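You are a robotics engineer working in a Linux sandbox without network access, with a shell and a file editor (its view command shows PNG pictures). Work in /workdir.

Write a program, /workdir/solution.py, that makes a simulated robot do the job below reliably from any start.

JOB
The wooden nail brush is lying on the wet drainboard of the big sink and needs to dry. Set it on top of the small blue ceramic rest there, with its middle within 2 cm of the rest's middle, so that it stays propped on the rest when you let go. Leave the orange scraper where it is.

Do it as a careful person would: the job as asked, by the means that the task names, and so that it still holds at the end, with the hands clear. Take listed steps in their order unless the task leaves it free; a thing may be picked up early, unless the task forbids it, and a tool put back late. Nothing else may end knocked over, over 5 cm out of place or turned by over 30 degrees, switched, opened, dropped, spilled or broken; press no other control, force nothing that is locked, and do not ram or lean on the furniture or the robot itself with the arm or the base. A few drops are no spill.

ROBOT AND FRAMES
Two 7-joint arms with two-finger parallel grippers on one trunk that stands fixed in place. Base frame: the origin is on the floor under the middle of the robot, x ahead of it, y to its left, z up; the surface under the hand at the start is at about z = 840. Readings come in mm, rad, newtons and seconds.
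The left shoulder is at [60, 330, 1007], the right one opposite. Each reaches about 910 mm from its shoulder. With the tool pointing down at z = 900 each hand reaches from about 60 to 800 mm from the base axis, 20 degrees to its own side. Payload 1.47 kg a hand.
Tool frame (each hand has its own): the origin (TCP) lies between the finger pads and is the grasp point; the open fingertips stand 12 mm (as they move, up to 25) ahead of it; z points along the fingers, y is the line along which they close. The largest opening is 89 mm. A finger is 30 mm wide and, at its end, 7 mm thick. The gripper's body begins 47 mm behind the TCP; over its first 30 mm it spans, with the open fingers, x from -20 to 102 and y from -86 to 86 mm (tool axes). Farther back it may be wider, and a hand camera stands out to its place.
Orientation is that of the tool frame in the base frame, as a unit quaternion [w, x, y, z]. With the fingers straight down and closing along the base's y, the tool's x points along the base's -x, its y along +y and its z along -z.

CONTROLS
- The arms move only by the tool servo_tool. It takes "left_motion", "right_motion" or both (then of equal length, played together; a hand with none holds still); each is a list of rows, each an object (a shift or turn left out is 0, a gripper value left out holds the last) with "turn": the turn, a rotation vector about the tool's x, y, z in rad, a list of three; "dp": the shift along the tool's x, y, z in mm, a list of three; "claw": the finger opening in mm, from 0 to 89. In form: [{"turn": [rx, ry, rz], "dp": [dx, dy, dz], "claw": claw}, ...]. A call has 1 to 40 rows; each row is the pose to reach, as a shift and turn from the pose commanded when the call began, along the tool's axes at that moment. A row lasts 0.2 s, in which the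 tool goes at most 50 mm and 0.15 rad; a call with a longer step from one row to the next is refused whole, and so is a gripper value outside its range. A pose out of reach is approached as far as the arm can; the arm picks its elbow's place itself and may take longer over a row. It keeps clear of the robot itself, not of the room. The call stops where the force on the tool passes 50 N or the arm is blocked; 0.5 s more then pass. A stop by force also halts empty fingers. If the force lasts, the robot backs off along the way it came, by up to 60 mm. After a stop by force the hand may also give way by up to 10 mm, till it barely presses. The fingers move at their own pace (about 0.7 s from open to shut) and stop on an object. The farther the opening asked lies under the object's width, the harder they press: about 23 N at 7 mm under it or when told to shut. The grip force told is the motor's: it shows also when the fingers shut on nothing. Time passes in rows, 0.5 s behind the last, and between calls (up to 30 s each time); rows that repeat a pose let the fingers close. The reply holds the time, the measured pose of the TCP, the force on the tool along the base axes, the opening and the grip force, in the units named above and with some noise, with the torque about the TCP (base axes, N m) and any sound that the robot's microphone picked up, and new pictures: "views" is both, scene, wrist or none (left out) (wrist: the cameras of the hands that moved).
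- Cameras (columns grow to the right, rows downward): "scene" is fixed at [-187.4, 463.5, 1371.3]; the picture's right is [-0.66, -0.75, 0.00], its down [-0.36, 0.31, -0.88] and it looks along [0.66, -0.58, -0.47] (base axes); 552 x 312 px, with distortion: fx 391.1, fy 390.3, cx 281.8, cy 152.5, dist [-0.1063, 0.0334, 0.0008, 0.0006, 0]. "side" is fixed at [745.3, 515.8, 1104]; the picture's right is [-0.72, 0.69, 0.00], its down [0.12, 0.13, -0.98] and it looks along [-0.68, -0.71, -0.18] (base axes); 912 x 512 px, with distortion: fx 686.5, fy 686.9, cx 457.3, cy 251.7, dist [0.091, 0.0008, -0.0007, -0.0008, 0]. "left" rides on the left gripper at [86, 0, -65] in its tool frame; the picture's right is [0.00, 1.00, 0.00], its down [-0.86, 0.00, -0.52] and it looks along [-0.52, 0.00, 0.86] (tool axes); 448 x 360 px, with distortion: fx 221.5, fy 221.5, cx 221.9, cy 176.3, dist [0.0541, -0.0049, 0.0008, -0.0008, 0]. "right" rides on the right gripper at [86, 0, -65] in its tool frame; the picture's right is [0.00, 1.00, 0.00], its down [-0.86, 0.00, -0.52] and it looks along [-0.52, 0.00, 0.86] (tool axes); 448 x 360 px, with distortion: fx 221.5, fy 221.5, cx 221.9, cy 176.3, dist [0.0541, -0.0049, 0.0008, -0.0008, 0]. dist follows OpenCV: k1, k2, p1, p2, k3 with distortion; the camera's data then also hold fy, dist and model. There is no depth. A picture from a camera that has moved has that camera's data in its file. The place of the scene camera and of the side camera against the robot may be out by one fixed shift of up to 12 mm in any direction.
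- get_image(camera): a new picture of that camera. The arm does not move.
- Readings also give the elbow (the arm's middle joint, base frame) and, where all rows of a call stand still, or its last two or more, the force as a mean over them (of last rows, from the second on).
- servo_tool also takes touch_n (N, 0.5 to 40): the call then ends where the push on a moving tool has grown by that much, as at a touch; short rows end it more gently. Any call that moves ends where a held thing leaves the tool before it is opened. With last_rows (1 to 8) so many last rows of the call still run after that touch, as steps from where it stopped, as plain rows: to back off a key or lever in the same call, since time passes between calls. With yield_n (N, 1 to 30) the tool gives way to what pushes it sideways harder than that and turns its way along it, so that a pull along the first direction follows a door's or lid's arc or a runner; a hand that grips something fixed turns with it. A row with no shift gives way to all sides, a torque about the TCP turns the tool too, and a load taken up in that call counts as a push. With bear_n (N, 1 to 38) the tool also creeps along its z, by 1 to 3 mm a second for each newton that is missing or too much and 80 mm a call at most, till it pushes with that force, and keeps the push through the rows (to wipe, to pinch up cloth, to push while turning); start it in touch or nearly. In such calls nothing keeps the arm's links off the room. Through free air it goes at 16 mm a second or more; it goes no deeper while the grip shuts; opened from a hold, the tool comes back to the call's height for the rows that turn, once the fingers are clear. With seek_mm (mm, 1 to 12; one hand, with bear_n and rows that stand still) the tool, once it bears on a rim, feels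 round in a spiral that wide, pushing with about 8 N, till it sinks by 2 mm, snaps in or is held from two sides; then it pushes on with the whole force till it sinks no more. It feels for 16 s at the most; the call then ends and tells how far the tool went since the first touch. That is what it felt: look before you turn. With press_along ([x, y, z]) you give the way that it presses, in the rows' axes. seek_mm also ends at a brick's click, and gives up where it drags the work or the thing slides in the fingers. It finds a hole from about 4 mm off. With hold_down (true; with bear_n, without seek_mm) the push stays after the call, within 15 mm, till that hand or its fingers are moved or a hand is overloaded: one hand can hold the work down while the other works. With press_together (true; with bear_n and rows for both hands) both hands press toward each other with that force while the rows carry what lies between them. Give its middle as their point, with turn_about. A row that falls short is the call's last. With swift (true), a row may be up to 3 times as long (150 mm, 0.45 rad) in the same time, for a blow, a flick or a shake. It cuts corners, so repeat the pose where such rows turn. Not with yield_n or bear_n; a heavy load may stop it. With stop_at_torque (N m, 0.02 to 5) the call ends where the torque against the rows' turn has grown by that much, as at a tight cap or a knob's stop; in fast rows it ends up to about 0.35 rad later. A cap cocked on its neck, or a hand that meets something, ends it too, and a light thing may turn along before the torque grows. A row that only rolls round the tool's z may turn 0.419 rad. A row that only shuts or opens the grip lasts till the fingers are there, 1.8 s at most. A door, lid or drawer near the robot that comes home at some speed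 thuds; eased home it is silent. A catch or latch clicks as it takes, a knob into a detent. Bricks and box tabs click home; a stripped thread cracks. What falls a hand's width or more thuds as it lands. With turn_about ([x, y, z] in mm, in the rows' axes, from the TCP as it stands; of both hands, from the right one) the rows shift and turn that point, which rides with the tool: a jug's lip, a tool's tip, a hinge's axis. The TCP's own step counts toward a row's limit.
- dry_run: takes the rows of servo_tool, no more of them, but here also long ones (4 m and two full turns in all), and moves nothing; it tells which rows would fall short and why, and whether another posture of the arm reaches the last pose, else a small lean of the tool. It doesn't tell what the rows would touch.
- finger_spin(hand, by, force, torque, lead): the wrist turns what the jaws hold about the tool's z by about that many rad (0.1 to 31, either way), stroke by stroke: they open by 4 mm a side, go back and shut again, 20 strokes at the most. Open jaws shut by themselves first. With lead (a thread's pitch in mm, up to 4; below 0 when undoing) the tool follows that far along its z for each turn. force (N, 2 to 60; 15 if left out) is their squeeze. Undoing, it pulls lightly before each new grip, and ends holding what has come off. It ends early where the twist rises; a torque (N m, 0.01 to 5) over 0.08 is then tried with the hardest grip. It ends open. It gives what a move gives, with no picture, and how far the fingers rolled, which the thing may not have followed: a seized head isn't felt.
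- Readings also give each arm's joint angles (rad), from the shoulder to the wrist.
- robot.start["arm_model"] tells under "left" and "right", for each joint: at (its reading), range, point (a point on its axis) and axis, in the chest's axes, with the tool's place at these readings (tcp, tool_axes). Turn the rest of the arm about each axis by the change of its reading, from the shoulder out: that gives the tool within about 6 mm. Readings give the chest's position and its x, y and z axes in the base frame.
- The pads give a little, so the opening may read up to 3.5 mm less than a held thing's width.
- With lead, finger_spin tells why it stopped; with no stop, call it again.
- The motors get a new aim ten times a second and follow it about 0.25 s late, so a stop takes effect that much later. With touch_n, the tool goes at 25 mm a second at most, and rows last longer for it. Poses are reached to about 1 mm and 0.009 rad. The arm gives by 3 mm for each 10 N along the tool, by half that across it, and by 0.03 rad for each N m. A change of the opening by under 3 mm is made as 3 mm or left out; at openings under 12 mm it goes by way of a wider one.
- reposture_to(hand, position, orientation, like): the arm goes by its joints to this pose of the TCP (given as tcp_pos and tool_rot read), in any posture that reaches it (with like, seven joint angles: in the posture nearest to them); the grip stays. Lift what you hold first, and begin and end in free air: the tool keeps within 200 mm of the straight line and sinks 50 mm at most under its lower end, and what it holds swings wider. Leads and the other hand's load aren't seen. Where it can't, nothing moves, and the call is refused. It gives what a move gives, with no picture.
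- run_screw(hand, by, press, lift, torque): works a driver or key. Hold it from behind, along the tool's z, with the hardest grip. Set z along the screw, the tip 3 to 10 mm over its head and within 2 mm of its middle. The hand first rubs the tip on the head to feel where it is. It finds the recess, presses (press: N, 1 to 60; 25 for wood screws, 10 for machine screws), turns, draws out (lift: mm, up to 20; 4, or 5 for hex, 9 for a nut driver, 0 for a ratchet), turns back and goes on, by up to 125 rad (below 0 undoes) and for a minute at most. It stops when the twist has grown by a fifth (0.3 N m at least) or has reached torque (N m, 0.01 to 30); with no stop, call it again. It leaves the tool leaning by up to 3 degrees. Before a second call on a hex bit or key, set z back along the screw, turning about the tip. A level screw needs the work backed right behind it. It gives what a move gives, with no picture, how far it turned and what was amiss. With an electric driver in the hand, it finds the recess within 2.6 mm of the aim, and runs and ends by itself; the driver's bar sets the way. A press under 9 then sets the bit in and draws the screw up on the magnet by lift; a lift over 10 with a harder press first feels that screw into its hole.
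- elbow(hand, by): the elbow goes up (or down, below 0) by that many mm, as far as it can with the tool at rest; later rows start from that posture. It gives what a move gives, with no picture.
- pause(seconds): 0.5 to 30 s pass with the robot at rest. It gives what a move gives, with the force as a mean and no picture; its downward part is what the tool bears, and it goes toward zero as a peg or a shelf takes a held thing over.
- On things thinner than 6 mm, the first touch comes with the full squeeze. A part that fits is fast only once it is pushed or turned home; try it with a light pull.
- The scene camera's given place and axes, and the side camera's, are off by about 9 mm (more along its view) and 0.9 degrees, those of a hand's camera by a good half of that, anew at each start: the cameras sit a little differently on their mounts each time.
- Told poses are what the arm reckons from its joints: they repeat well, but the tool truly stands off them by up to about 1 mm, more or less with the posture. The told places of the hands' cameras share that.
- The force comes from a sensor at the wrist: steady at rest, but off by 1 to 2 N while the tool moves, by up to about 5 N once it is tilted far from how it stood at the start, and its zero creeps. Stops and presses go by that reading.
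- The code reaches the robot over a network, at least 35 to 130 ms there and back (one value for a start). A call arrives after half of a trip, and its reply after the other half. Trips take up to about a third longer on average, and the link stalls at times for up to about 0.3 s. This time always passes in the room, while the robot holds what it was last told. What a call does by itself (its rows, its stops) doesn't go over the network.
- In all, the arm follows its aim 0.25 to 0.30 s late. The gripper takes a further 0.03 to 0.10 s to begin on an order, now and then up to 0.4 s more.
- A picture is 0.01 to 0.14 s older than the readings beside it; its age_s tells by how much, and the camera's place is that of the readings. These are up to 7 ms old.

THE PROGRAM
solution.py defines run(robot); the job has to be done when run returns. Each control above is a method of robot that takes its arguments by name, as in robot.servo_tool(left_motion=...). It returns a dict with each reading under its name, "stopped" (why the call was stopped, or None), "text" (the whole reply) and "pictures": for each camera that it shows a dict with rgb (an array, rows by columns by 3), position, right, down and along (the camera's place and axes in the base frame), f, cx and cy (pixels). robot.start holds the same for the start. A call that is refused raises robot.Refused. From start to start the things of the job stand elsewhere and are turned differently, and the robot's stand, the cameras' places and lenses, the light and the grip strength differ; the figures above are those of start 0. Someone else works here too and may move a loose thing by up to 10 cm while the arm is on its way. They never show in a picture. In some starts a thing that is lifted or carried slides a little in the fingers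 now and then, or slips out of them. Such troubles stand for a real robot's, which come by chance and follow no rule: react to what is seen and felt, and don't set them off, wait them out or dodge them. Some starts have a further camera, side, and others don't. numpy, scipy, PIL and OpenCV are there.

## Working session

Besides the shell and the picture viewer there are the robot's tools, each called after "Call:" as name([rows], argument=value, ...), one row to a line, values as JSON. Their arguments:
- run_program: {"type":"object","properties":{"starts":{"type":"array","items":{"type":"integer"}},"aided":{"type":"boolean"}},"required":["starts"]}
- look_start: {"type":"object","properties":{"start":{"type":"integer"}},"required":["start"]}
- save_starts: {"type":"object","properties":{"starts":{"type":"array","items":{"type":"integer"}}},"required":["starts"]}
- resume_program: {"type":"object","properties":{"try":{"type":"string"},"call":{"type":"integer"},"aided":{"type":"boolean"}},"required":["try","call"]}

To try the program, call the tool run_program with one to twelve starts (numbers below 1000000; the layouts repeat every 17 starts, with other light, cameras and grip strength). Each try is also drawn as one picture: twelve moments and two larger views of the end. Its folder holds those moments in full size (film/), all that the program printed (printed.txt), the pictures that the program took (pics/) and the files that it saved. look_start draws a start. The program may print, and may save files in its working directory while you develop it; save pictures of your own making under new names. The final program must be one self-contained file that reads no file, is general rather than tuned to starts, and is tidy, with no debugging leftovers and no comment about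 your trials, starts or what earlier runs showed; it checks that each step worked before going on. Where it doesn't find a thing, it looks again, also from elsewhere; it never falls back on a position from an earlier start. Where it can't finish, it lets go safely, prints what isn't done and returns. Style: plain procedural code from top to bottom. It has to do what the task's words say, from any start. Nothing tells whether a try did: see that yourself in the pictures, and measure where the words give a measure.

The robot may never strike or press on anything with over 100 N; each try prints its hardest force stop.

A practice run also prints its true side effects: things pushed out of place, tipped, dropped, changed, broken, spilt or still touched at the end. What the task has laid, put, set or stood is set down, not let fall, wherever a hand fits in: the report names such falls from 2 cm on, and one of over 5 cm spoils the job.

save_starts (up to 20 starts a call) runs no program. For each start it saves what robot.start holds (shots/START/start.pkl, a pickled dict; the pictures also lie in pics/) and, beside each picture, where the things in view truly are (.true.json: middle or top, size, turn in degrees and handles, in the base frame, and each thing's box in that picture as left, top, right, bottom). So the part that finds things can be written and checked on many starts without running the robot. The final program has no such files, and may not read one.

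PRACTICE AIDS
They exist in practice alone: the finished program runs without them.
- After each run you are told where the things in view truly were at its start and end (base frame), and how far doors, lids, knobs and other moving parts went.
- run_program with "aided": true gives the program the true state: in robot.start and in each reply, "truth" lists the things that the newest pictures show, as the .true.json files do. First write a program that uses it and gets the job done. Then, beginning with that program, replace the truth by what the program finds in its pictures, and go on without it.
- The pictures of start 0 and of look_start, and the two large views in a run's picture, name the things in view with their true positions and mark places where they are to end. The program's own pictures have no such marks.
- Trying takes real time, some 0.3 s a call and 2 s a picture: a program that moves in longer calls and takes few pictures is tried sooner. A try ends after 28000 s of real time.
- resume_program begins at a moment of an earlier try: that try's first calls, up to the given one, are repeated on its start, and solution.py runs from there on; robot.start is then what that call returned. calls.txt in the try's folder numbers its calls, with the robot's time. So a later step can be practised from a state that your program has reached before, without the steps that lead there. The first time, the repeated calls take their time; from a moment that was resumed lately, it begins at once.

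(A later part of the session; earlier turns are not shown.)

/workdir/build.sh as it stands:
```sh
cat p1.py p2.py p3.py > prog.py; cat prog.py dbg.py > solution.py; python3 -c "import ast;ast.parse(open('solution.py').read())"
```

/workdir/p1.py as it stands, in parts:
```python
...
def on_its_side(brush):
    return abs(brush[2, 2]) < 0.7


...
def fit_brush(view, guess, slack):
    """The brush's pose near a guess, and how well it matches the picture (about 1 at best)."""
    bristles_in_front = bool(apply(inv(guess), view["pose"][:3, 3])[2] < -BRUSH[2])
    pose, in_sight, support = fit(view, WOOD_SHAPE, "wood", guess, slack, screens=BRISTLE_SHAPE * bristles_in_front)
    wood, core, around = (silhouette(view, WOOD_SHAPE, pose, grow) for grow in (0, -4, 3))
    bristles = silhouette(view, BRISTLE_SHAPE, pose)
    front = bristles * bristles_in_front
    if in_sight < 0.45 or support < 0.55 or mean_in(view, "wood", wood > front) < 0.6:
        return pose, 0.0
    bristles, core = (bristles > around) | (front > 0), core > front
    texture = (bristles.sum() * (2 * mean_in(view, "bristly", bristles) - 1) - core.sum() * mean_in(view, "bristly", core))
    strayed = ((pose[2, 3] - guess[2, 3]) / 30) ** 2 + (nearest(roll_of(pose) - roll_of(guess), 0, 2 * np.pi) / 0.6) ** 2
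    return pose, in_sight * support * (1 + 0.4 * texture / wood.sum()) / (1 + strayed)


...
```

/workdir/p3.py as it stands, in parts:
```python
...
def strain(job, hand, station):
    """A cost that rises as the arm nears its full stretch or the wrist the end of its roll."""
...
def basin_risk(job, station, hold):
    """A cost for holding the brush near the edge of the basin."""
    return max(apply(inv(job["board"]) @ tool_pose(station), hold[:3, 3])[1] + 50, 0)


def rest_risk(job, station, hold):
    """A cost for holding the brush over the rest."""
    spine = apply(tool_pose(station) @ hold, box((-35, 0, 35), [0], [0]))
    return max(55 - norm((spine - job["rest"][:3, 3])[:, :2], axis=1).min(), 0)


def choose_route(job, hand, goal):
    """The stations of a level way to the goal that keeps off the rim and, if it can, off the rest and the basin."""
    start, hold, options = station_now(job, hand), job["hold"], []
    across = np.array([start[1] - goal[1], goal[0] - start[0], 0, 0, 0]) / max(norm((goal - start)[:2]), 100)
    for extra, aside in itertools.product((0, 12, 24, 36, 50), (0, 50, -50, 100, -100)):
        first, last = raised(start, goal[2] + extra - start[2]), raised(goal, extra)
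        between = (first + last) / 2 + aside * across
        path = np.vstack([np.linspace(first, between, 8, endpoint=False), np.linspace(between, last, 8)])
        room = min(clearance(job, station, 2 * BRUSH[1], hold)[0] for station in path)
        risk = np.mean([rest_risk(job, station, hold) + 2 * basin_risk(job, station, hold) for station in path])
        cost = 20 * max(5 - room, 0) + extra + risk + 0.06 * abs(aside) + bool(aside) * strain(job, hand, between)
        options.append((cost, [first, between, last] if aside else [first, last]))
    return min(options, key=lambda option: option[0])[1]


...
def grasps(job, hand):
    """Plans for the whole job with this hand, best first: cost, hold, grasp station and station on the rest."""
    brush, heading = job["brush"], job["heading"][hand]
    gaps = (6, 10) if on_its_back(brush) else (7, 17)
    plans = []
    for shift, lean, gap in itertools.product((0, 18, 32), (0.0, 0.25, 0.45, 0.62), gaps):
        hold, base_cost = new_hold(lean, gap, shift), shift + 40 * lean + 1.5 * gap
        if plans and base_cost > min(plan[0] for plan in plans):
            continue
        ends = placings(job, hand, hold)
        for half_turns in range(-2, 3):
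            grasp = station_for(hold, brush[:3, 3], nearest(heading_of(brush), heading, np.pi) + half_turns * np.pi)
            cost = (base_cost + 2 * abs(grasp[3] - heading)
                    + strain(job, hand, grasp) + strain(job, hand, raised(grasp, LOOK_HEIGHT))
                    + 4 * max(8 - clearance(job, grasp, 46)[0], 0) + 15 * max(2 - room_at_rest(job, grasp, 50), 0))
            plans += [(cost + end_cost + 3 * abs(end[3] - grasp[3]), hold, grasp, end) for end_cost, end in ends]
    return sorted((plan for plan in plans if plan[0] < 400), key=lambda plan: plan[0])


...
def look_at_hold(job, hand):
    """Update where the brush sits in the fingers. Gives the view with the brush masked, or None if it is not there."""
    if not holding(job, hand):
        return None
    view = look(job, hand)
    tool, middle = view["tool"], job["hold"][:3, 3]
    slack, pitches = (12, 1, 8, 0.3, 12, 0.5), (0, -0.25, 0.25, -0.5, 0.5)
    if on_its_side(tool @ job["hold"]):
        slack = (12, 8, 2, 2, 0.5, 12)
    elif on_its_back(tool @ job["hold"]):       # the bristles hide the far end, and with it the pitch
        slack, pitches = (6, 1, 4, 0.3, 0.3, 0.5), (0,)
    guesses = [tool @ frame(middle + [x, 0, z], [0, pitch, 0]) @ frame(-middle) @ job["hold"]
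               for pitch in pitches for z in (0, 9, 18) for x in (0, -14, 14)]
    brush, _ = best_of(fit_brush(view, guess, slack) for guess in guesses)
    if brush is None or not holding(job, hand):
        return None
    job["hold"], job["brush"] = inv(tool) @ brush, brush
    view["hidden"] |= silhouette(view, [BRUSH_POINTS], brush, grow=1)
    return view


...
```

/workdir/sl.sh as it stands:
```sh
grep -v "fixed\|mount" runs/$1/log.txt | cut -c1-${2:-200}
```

```bash
cd /workdir && sh sl.sh 016_start16 | head -60; echo; sh sl.sh 017_start0 | head -70
```

```text
    board [224.  225.5] -0.3 0.59
    spot_brush hand [427.  208.8 852.9] h-8.5 roll81.7 pitch-4.9 ERR [-10.   26.8  -4.1] -2.5 truetilt 180 q0.55
    spot_brush hand [437.1 182.5 857.4] h-6.2 roll-179.2 pitch-0.4 ERR [0.1 0.5 0.4] -0.2 truetilt 180 q1.02
    spot_rest hand None q0.00
    spot_rest hand [376.5  64.9 840. ] h76.4 roll-0.0 pitch0.0 ERR [-0.5  0.9  0.3] 0.4 truetilt 0 q0.89
    board [227. 224.] 0.0 0.61
    spot_brush hand [431.9 176.4 859. ] h-2.6 roll-179.1 pitch2.1 ERR [-5.1 -5.6  2. ] 3.4 truetilt 180 q0.88
    spot_rest hand [376.6  63.3 840. ] h76.1 roll-0.0 pitch-0.0 ERR [-0.4 -0.7  0.3] 0.1 truetilt 0 q0.84
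[38.9] get_ready ('right', array([431.92, 176.39, 872.28,  -0.04,  -0.  ]), array([ 0. ,  0. , 13.3]))
    spot_brush hand [437.3 181.7 857.6] h-6.2 roll-179.5 pitch-0.8 ERR [ 0.3 -0.3  0.6] -0.2 truetilt 180 q1.03
    spot_rest hand [376.9  63.3 839.8] h76.6 roll-0.0 pitch0.0 ERR [-0.1 -0.7  0.1] 0.6 truetilt 0 q0.82
    spot_brush hand [435.3 181.9 856.8] h-6.2 roll-178.7 pitch1.1 ERR [-1.7 -0.1 -0.2] -0.2 truetilt 180 q0.94
    spot_rest hand [379.6  71.5 839.8] h74.9 roll-0.0 pitch0.0 ERR [2.6 7.5 0.1] -1.1 truetilt 0 q0.57
    spot_brush hand [432.2 182.6 857.5] h-6.3 roll-177.0 pitch0.5 ERR [-4.8  0.6  0.5] -0.3 truetilt 180 q0.77
    spot_rest hand None q0.00
    hold True [-2.3 -0.  12.2] pitch -0.1 w 35.9 [437.4 181.9 857.3] h-6.5 roll-179.9 pitch0.0 ERR [ 0.4 -0.1  0.3] -0.5 truetilt 180
[55.9] pick_up True
[55.9] choose_placing (array([377.43,  65.55, 883.44,  -1.8 ,  -0.  ]), 'room', array([115.2]), 'off', array([ 0. ,  0. , 31.4]), 'phi', 0)
    route [[435.0, 182.0, 899.0], [491.0, 53.0, 899.0], [361.0, -3.0, 899.0]]
[62.7] carry True [361.    -3.3  899.    -1.8   -0.01]
    hold True [-2.9 -0.1 14.5] pitch -0.2 w 35.9 [360.5  -5.8 884.9] h-103.4 roll180.0 pitch-0.0 ERR [ 0.5  0.2 -0.1] -0.4 truetilt 180
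    spot_rest hand [377.3  64.4 840.1] h76.3 roll0.0 pitch-0.0 ERR [0.3 0.4 0.4] 0.3 truetilt 0 q0.97
[63.4] choose_placing (array([378.11,  67.2 , 886.07,  -1.81,  -0.  ]), 'room', array([116.9]), 'off', array([ 0. ,  0. , 31.4]), 'phi', 0)
    route [[361.0, -3.0, 902.0], [440.0, 15.0, 902.0], [378.0, 67.0, 902.0]]
[67.0] carry True [377.5   67.9  902.    -1.81  -0.  ]
    hold True [-2.9 -0.1 14.6] pitch -0.3 w 35.9 [376.6  65.  887.4] h-103.9 roll179.7 pitch0.2 ERR [-0.4  0.   0.4] 0.1 truetilt 180
    spot_rest hand None q0.00
   [72.8] stopped: stopped in row 10 (right hand): the force on the tool changed by as much as was asked; the commanded pose now  [378.5   67.7  886.7   -1.81  -0.  ]
    hold True [-2.7 -0.1 14.1] pitch -0.4 w 35.9 [377.8  65.1 872.7] h-103.9 roll-180.0 pitch-0.3 ERR [0.8 0.1 0.7] 0.1 truetilt 179
[73.5] lower_onto_rest True
[76.0] let_go True
    spot_brush hand [377.6  65.4 872. ] h76.4 roll179.8 pitch0.8 ERR [-0.4  0.4 -0. ] 0.4 truetilt 180 q0.93
    spot_rest hand None q0.00
[83.7] stays_on_rest True
The brush lies on the rest.

    board [ 252.5 -213.5] -70.7 0.13
    board [282. 221.] 0.3 0.64
    spot_brush hand [402.6 -35.4 856.8] h-0.4 roll76.4 pitch-0.1 ERR [-0.4 -1.4 -0.2] -0.4 truetilt 77 q0.77
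    spot_brush hand None q0.00
    spot_brush hand [403.  -36.2 856.6] h-0.1 roll81.2 pitch-0.2 ERR [-0.  -2.2 -0.4] -0.1 truetilt 77 q1.06
    spot_rest hand None q0.00
    spot_rest hand None q0.00
    spot_rest hand [357.8 132.6 840. ] h-16.8 roll-0.0 pitch0.0 ERR [-1.2 -1.4  0.3] 0.2 truetilt 0 q0.96
    board [282. 221.] 0.3 0.7
    spot_brush hand [403.1 -35.7 854.6] h1.3 roll79.4 pitch4.4 ERR [ 0.1 -1.7 -2.4] 1.3 truetilt 77 q1.04
    spot_rest hand [359.7 132.2 839.9] h-16.8 roll-0.0 pitch0.0 ERR [ 0.7 -1.8  0.2] 0.2 truetilt 0 q0.81
[57.6] get_ready ('left', array([403.11, -35.73, 868.86,   3.16,  -0.  ]), array([ 0. ,  0. , 14.3]))
    spot_brush hand [402.1 -34.7 857.6] h-0.1 roll77.1 pitch0.2 ERR [-0.9 -0.7  0.6] -0.1 truetilt 77 q0.87
    spot_rest hand None q0.00
    spot_brush hand [401.9 -34.7 856.3] h0.1 roll76.7 pitch-1.7 ERR [-1.1 -0.7 -0.7] 0.1 truetilt 77 q0.84
    spot_rest hand None q0.00
    spot_brush hand [403.3 -34.3 858.6] h0.1 roll79.3 pitch1.3 ERR [ 0.3 -0.3  1.6] 0.1 truetilt 77 q0.87
    spot_rest hand None q0.00
    hold True [ 1.3 -0.2 11.5] pitch -0.7 w 34.0 [403.  -34.6 858.8] h0.1 roll91.1 pitch0.5 ERR [-0.  -0.6  0.8] 0.1 truetilt 91
[82.3] pick_up True
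[82.3] choose_placing (array([359.57, 130.95, 884.16,   4.42,  -0.01]), 'room', array([55.]), 'off', array([-0. ,  0. , 32.7]), 'phi', -90)
    route [[402.0, -35.0, 900.0], [340.0, 68.0, 900.0]]
[89.2] carry True [340.6   66.8  899.2    4.42  -0.01]
    hold True [ 1.7 -0.3 16.5] pitch -0.2 w 34.0 [340.9  68.3 882.9] h73.3 roll90.5 pitch-0.5 ERR [-1.1  0.3  0.9] -0.7 truetilt 90
    spot_rest hand [358.6 133.3 839.2] h-17.8 roll-0.0 pitch0.0 ERR [-0.4 -0.7 -0.5] -0.8 truetilt 0 q0.75
[90.1] choose_placing (array([358.41, 131.64, 888.37,   4.4 ,  -0.  ]), 'room', array([57.3]), 'off', array([ 0. ,  0. , 32.7]), 'phi', -90)
    route [[341.0, 67.0, 904.0], [414.0, 82.0, 904.0], [358.0, 132.0, 904.0]]
[95.9] carry True [358.   131.2  904.4    4.41  -0.  ]
    hold True [ 1.6 -0.3 16.7] pitch -0.0 w 34.0 [358.3 132.9 887.7] h72.4 roll90.9 pitch-0.2 ERR [-0.7 -0.1  0.7] -0.6 truetilt 90
    spot_rest hand None q0.00
   [103.0] stopped: stopped in row 7 (left hand): the force on the tool changed by as much as was asked; the commanded pose now li [358.5 132.1 889.7   4.4   0. ]
    hold True [ 1.6 -0.3 16.6] pitch -0.2 w 34.0 [358.8 133.7 873.1] h72.0 roll90.6 pitch0.4 ERR [-0.2 -0.3  0.1] -0.0 truetilt 90
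[103.9] lower_onto_rest True
[108.1] let_go True
    spot_brush hand [359.6 130.9 863.9] h71.9 roll80.9 pitch-14.9 ERR [ 0.6 -2.1 -9.1] -0.1 truetilt 90 q0.91
    spot_rest hand None q0.00
[116.2] stays_on_rest False
[116.2] get_ready ('left', array([359.57, 130.91, 878.23,   4.4 ,  -0.  ]), array([ 0. ,  0. , 14.3]))
    spot_brush hand [359.1 131.6 864.7] h72.1 roll82.5 pitch-13.1 ERR [ 0.1 -1.4 -8.3] 0.1 truetilt 90 q0.85
    spot_rest hand None q0.00
    spot_brush hand [358.9 134.4 875.2] h72.2 roll89.1 pitch3.0 ERR [-0.1  1.4  2.2] 0.2 truetilt 90 q0.81
    spot_rest hand None q0.00
Things are not where they were, or the way to the brush is blocked; planning anew.
[122.5] pick_up False
[126.6] get_ready ('left', array([358.89, 134.44, 889.49,   4.4 ,  -0.  ]), array([ 0. ,  0. , 14.3]))
    spot_brush hand [359.4 131.  863.3] h71.9 roll81.6 pitch-16.3 ERR [ 0.4 -2.  -9.7] -0.1 truetilt 90 q0.89
    spot_rest hand None q0.00
Things are not where they were, or the way to the brush is blocked; planning anew.
[128.5] pick_up False
[130.7] get_ready ('left', array([358.4 , 127.92, 880.61,   4.4 ,   0.25]), array([-1.2,  0. , 17.5]))
    spot_brush hand [358.9 132.6 872.4] h72.0 roll85.1 pitch3.5 ERR [-0.1 -0.4 -0.6] -0.0 truetilt 90 q0.90
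    spot_rest hand None q0.00
Things are not where they were, or the way to the brush is blocked; planning anew.
[133.1] pick_up False
[135.4] get_ready ('left', array([358.85, 132.64, 886.73,   4.4 ,  -0.  ]), array([ 0. ,  0. , 14.3]))
    spot_brush hand [359.1 130.9 863.9] h72.2 roll82.5 pitch-15.8 ERR [ 0.1 -2.1 -9.1] 0.2 truetilt 90 q0.89
    spot_rest hand None q0.00
Things are not where they were, or the way to the brush is blocked; planning anew.
[137.7] pick_up False
[139.8] get_ready ('left', array([359.11, 130.94, 878.24,   4.4 ,  -0.  ]), array([ 0. ,  0. , 14.3]))
    spot_brush hand [359.2 130.8 863.3] h72.0 roll81.7 pitch-16.2 ERR [ 0.2 -2.2 -9.7] -0.0 truetilt 90 q0.92
    spot_rest hand None q0.00
    spot_brush hand [358.8 134.1 874.9] h72.2 roll89.4 pitch2.7 ERR [-0.2  1.1  1.9] 0.2 truetilt 90 q0.85
    spot_rest hand None q0.00
Things are not where they were, or the way to the brush is blocked; planning anew.
[145.2] pick_up False
[149.5] get_ready ('left', array([358.81, 134.09, 889.24,   4.4 ,  -0.  ]), array([ 0. ,  0. , 14.3]))
    spot_brush hand [359.5 131.1 864.3] h71.9 roll81.4 pitch-13.8 ERR [ 0.5 -1.9 -8.7] -0.1 truetilt 90 q0.89
    spot_rest hand None q0.00
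Things are not where they were, or the way to the brush is blocked; planning anew.
```

```bash
cd /workdir && python3 - <<'E'
p1=open('p1.py').read(); p3=open('p3.py').read()
def rep(s,a,b):
    assert s.count(a)==1,(s.count(a),a)
    return s.replace(a,b)
p1=rep(p1,'''    """The brush's pose near a guess, and how well it matches the picture (about 1 at best)."""
''','''    """The brush's pose near a guess, and how well it matches the picture (about 1 at best).

    slack: along, across and up (mm), and in roll, pitch and heading (degrees).
    """
    slack = np.array(slack)[[0, 2, 1, 3, 5, 4]] if on_its_side(guess) else slack
''')
p3=rep(p3,'''    if on_its_side(tool @ job["hold"]):
        slack = (12, 8, 2, 2, 0.5, 12)
    elif on_its_back''','''    if on_its_back''')
p3=rep(p3,'''        risk = np.mean([rest_risk(job, station, hold) + 2 * basin_risk(job, station, hold) for station in path])
        cost = 20 * max(5 - room, 0) + extra + risk + 0.06 * abs(aside) + bool(aside) * strain(job, hand, between)
''','''        risk = np.array([rest_risk(job, station, hold) + 2 * basin_risk(job, station, hold) for station in path])
        cost = norm(np.diff(path[:, :2], axis=0), axis=1) @ (0.1 + 0.01 * (risk[1:] + risk[:-1]) / 2)
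        cost += 20 * max(5 - room, 0) + extra + bool(aside) * (4 + strain(job, hand, between))
''')
open('p1.py','w').write(p1); open('p3.py','w').write(p3)
E
sh build.sh; python3 t4.py 010_start0 011_start16
```

```text
010_start0 0 err [-0.1 -1.3  0.1] dyaw 0.1 zax [ 0.   -0.97  0.23] q 0.87 true tilt 77 1.0s
010_start0 1 err [-0.6 -1.   1.1] dyaw -0.1 zax [ 0.   -0.97  0.23] q 0.83 true tilt 77 1.0s
010_start0 2 err [-2.8 -0.5  4. ] dyaw -0.1 zax [ 0.01 -0.99  0.17] q 0.84 true tilt 77 1.1s
010_start0 3 err [-0.8 -1.   0.6] dyaw -0.1 zax [ 0.   -0.97  0.23] q 0.84 true tilt 77 1.0s
010_start0 4 err [-0.  -1.1 -0.3] dyaw 0.2 zax [ 0.   -0.98  0.19] q 1.03 true tilt 77 1.0s
010_start0 5 err [-0.1 -1.2 -0.1] dyaw -0.1 zax [-0.   -0.97  0.23] q 0.78 true tilt 77 1.0s
010_start0 6 err [ 0.9 -0.9 -2.5] dyaw 0.7 zax [ 0.01 -0.99  0.14] q 0.82 true tilt 77 1.0s
010_start0 7 err [-0.8 -0.7 -0.4] dyaw -0.0 zax [ 0.   -0.97  0.23] q 0.81 true tilt 77 1.0s
010_start0 8 err [-0.7 -0.6  0.2] dyaw -0.7 zax [-0.02 -0.98  0.2 ] q 0.82 true tilt 77 1.1s
010_start0 9 err [ -0.8 -13.4   2.5] dyaw 9.2 zax [0.19 0.   0.98] q 0.78 true tilt 77 1.0s
010_start0 10 err [-0.5 -1.  -0.3] dyaw 0.2 zax [ 0.   -0.98  0.19] q 1.05 true tilt 77 0.9s
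010_start0 11 err [-0.3 -1.3 -0.2] dyaw 0.2 zax [ 0.   -0.99  0.17] q 1.04 true tilt 77 0.9s
010_start0 12 err [-0.1 -1.4  1. ] dyaw 0.3 zax [ 0.01 -0.98  0.2 ] q 0.83 true tilt 77 0.9s
010_start0 13 None true tilt 77 0.0s
010_start0 14 err [ -6.7 -17.1  -2.9] dyaw -2.9 zax [-0.05 -0.99  0.13] q 0.92 true tilt 77 1.9s
011_start16 0 err [ 0.1 -0.5  0.9] dyaw -0.3 zax [-0.01  0.01 -1.  ] q 0.99 true tilt 180 0.9s
011_start16 1 err [0.5 0.1 0.4] dyaw -0.4 zax [-0.01 -0.   -1.  ] q 0.93 true tilt 180 1.1s
011_start16 2 err [-4.4  0.6  1.1] dyaw 0.0 zax [ 0.08  0.03 -1.  ] q 0.69 true tilt 180 1.1s
011_start16 3 err [-1.6  0.1  0.4] dyaw -0.5 zax [ 0.03  0.   -1.  ] q 0.93 true tilt 180 1.0s
011_start16 4 err [ 0.2 -0.2  1.2] dyaw -0.4 zax [-0.  0. -1.] q 1.01 true tilt 180 1.0s
011_start16 5 err [ 0.7  0.1 -2.7] dyaw -2.1 zax [-0.01 -0.01 -1.  ] q 0.79 true tilt 180 0.9s
011_start16 6 err [ 1.3 -0.6 -2.4] dyaw -1.1 zax [ 0.01  0.02 -1.  ] q 0.97 true tilt 180 0.9s
011_start16 7 err [0.4 0.4 0.4] dyaw -0.3 zax [-0.01 -0.01 -1.  ] q 0.95 true tilt 180 0.9s
011_start16 8 None true tilt 180 1.1s
011_start16 9 err [  0.4   1.2 -12.8] dyaw -0.2 zax [-0.01  0.01  1.  ] q 0.72 true tilt 180 0.9s
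011_start16 10 err [ 1.  -0.5 -3.4] dyaw -1.7 zax [-0.   -0.02 -1.  ] q 0.92 true tilt 180 0.9s
011_start16 11 err [ 0.9 -0.8  0.5] dyaw -0.6 zax [ 0.01  0.01 -1.  ] q 0.93 true tilt 180 0.9s
011_start16 12 err [-0.1 -0.7  0.2] dyaw -0.6 zax [ 0.01 -0.   -1.  ] q 0.80 true tilt 180 0.9s
011_start16 13 err [-5.   2.1  1.1] dyaw -8.5 zax [ 0.06 -0.01 -1.  ] q 0.76 true tilt 180 0.9s
011_start16 14 err [12.8 21.  -6.6] dyaw 11.3 zax [-0.08 -0.12  0.99] q 0.63 true tilt 180 1.0s
```

Call:
resume_program(try="009_start0", call=27, aided=true)

```text
start 0: the program ran to its end; ended at 111 s after 36 calls; force stops 0; side effects: none; picture: runs/018_start0/film.png
truly, at the start (base frame, mm): nail brush middle [333.0, -35.0, 857.0], turned -180.0 degrees; chopstick rest middle [359.0, 134.0, 847.0], turned -17.0 degrees; dough scraper middle [549.0, 20.0, 841.0], turned 180.0 degrees
truly, at the end (base frame, mm): nail brush middle [359.0, 131.0, 873.0], turned -106.0 degrees; chopstick rest middle [359.0, 134.0, 847.0], turned -17.0 degrees; dough scraper middle [549.0, 20.0, 841.0], turned 180.0 degrees
The brush lies on the rest.
```

Call:
run_program(starts=[17,18,19,20,21,22,23,24,25,26,27,28], aided=true)

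```text
start 17: the program ran to its end; ended at 60 s after 32 calls; force stops 0; side effects: none; picture: runs/019_start17/film.png
truly, at the start (base frame, mm): nail brush middle [333.0, -35.0, 857.0], turned 180.0 degrees; chopstick rest middle [359.0, 134.0, 847.0], turned -17.0 degrees; dough scraper middle [549.0, 20.0, 841.0], turned 180.0 degrees
truly, at the end (base frame, mm): nail brush middle [359.0, 134.0, 872.0], turned 174.0 degrees; chopstick rest middle [359.0, 134.0, 847.0], turned -17.0 degrees; dough scraper middle [549.0, 20.0, 841.0], turned 180.0 degrees
The brush lies on the rest.

start 18: the program ran to its end; ended at 61 s after 32 calls; force stops 0; side effects: none; picture: runs/019_start18/film.png
truly, at the start (base frame, mm): nail brush middle [563.0, 84.0, 857.0], turned 180.0 degrees; chopstick rest middle [426.0, 144.0, 847.0], turned -40.0 degrees; dough scraper middle [526.0, 20.0, 841.0], turned 180.0 degrees
truly, at the end (base frame, mm): nail brush middle [425.0, 143.0, 872.0], turned -169.0 degrees; chopstick rest middle [426.0, 144.0, 847.0], turned -40.0 degrees; dough scraper middle [526.0, 20.0, 841.0], turned 180.0 degrees
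The brush lies on the rest.

start 19: the program ran to its end; ended at 105 s after 60 calls; force stops 0; side effects: none; picture: runs/019_start19/film.png
truly, at the start (base frame, mm): nail brush middle [374.0, 77.0, 857.0], turned 180.0 degrees; chopstick rest middle [549.0, 113.0, 847.0], turned 86.0 degrees; dough scraper middle [620.0, 125.0, 841.0], turned 180.0 degrees
truly, at the end (base frame, mm): nail brush middle [549.0, 114.0, 872.0], turned 86.0 degrees; chopstick rest middle [549.0, 113.0, 847.0], turned 86.0 degrees; dough scraper middle [620.0, 125.0, 841.0], turned 180.0 degrees
Things are not where they were, or the way to the brush is blocked; planning anew.
The brush has slipped out of the fingers; looking for it.
The brush lies on the rest.

start 20: the program ran to its end; ended at 58 s after 32 calls; force stops 0; side effects: none; picture: runs/019_start20/film.png
truly, at the start (base frame, mm): nail brush middle [509.0, 35.0, 857.0], turned 180.0 degrees; chopstick rest middle [294.0, -130.0, 847.0], turned -79.0 degrees; dough scraper middle [570.0, 144.0, 841.0], turned 180.0 degrees
truly, at the end (base frame, mm): nail brush middle [293.0, -125.0, 872.0], turned -178.0 degrees; chopstick rest middle [294.0, -130.0, 847.0], turned -79.0 degrees; dough scraper middle [570.0, 144.0, 841.0], turned 180.0 degrees
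The brush lies on the rest.

start 21: the program ran to its end; ended at 98 s after 54 calls; force stops 0; side effects: none; picture: runs/019_start21/film.png
truly, at the start (base frame, mm): nail brush middle [540.0, 7.0, 857.0], turned 180.0 degrees; chopstick rest middle [647.0, 116.0, 847.0], turned -162.0 degrees; dough scraper middle [660.0, 20.0, 841.0], turned 180.0 degrees
truly, at the end (base frame, mm): nail brush middle [647.0, 116.0, 872.0], turned -162.0 degrees; chopstick rest middle [647.0, 116.0, 847.0], turned -162.0 degrees; dough scraper middle [660.0, 20.0, 841.0], turned 180.0 degrees
The brush has slipped out of the fingers; looking for it.
The brush lies on the rest.

start 22: the program ran to its end; ended at 53 s after 32 calls; force stops 0; side effects: none; picture: runs/019_start22/film.png
truly, at the start (base frame, mm): nail brush middle [284.0, 230.0, 857.0], turned 180.0 degrees; chopstick rest middle [309.0, 167.0, 847.0], turned 4.0 degrees; dough scraper middle [570.0, 212.0, 841.0], turned 180.0 degrees
truly, at the end (base frame, mm): nail brush middle [309.0, 167.0, 872.0], turned -176.0 degrees; chopstick rest middle [309.0, 167.0, 847.0], turned 4.0 degrees; dough scraper middle [570.0, 212.0, 841.0], turned 180.0 degrees
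The brush lies on the rest.

start 23: the program ran to its end; ended at 140 s after 83 calls; force stops 0; side effects: none; picture: runs/019_start23/film.png
truly, at the start (base frame, mm): nail brush middle [656.0, 186.0, 857.0], turned 180.0 degrees; chopstick rest middle [455.0, 136.0, 847.0], turned -175.0 degrees; dough scraper middle [661.0, 70.0, 841.0], turned 180.0 degrees
truly, at the end (base frame, mm): nail brush middle [456.0, 137.0, 872.0], turned -175.0 degrees; chopstick rest middle [455.0, 136.0, 847.0], turned -175.0 degrees; dough scraper middle [661.0, 70.0, 841.0], turned 180.0 degrees
truly, parts that move: sanitize bay drain poppet slides from 0 (shut) to 22 (open) mm: -0 at the start, -0 to -0 on the way, -0 at the end
Things are not where they were, or the way to the brush is blocked; planning anew.
The brush has slipped out of the fingers; looking for it.
The brush has slipped out of the fingers; looking for it.
The brush lies on the rest.

start 24: the program ran to its end; ended at 70 s after 33 calls; force stops 0; side effects: none; picture: runs/019_start24/film.png
truly, at the start (base frame, mm): nail brush middle [524.0, 145.0, 857.0], turned 180.0 degrees; chopstick rest middle [525.0, -126.0, 847.0], turned -1.0 degrees; dough scraper middle [581.0, -30.0, 841.0], turned 180.0 degrees
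truly, at the end (base frame, mm): nail brush middle [528.0, -126.0, 872.0], turned 179.0 degrees; chopstick rest middle [525.0, -126.0, 847.0], turned -1.0 degrees; dough scraper middle [581.0, -30.0, 841.0], turned 180.0 degrees
truly, parts that move: sanitize bay drain poppet slides from 0 (shut) to 22 (open) mm: -0 at the start, -0 to -0 on the way, -0 at the end
The brush lies on the rest.

start 25: the program ran to its end; ended at 63 s after 33 calls; force stops 0; side effects: none; picture: runs/019_start25/film.png
truly, at the start (base frame, mm): nail brush middle [614.0, 31.0, 857.0], turned -180.0 degrees; chopstick rest middle [359.0, 74.0, 847.0], turned -111.0 degrees
truly, at the end (base frame, mm): nail brush middle [359.0, 75.0, 872.0], turned -111.0 degrees; chopstick rest middle [359.0, 74.0, 847.0], turned -111.0 degrees; dough scraper middle [733.0, 70.0, 841.0], turned 180.0 degrees
The brush lies on the rest.

start 26: the program ran to its end; ended at 68 s after 33 calls; force stops 0; side effects: none; picture: runs/019_start26/film.png
truly, at the start (base frame, mm): nail brush middle [659.0, -110.0, 857.0], turned -180.0 degrees; chopstick rest middle [428.0, -145.0, 847.0], turned -36.0 degrees; dough scraper middle [683.0, -30.0, 841.0], turned 180.0 degrees
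truly, at the end (base frame, mm): nail brush middle [429.0, -145.0, 872.0], turned 144.0 degrees; chopstick rest middle [428.0, -145.0, 847.0], turned -36.0 degrees; dough scraper middle [683.0, -30.0, 841.0], turned 180.0 degrees
The brush lies on the rest.

start 27: the program ran to its end; ended at 60 s after 32 calls; force stops 0; side effects: none; picture: runs/019_start27/film.png
truly, at the start (base frame, mm): nail brush middle [421.0, 97.0, 857.0], turned 180.0 degrees; chopstick rest middle [310.0, 63.0, 847.0], turned 17.0 degrees; dough scraper middle [464.0, -30.0, 841.0], turned 180.0 degrees
truly, at the end (base frame, mm): nail brush middle [309.0, 63.0, 872.0], turned -163.0 degrees; chopstick rest middle [310.0, 63.0, 847.0], turned 17.0 degrees; dough scraper middle [464.0, -30.0, 841.0], turned 180.0 degrees
The brush lies on the rest.

start 28: the program ran to its end; ended at 62 s after 32 calls; force stops 0; side effects: none; picture: runs/019_start28/film.png
truly, at the start (base frame, mm): nail brush middle [345.0, 124.0, 857.0], turned 180.0 degrees; chopstick rest middle [541.0, -38.0, 847.0], turned -165.0 degrees; dough scraper middle [570.0, 52.0, 841.0], turned 180.0 degrees
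truly, at the end (base frame, mm): nail brush middle [540.0, -38.0, 872.0], turned -165.0 degrees; chopstick rest middle [541.0, -38.0, 847.0], turned -165.0 degrees; dough scraper middle [570.0, 52.0, 841.0], turned 180.0 degrees
The brush lies on the rest.
```

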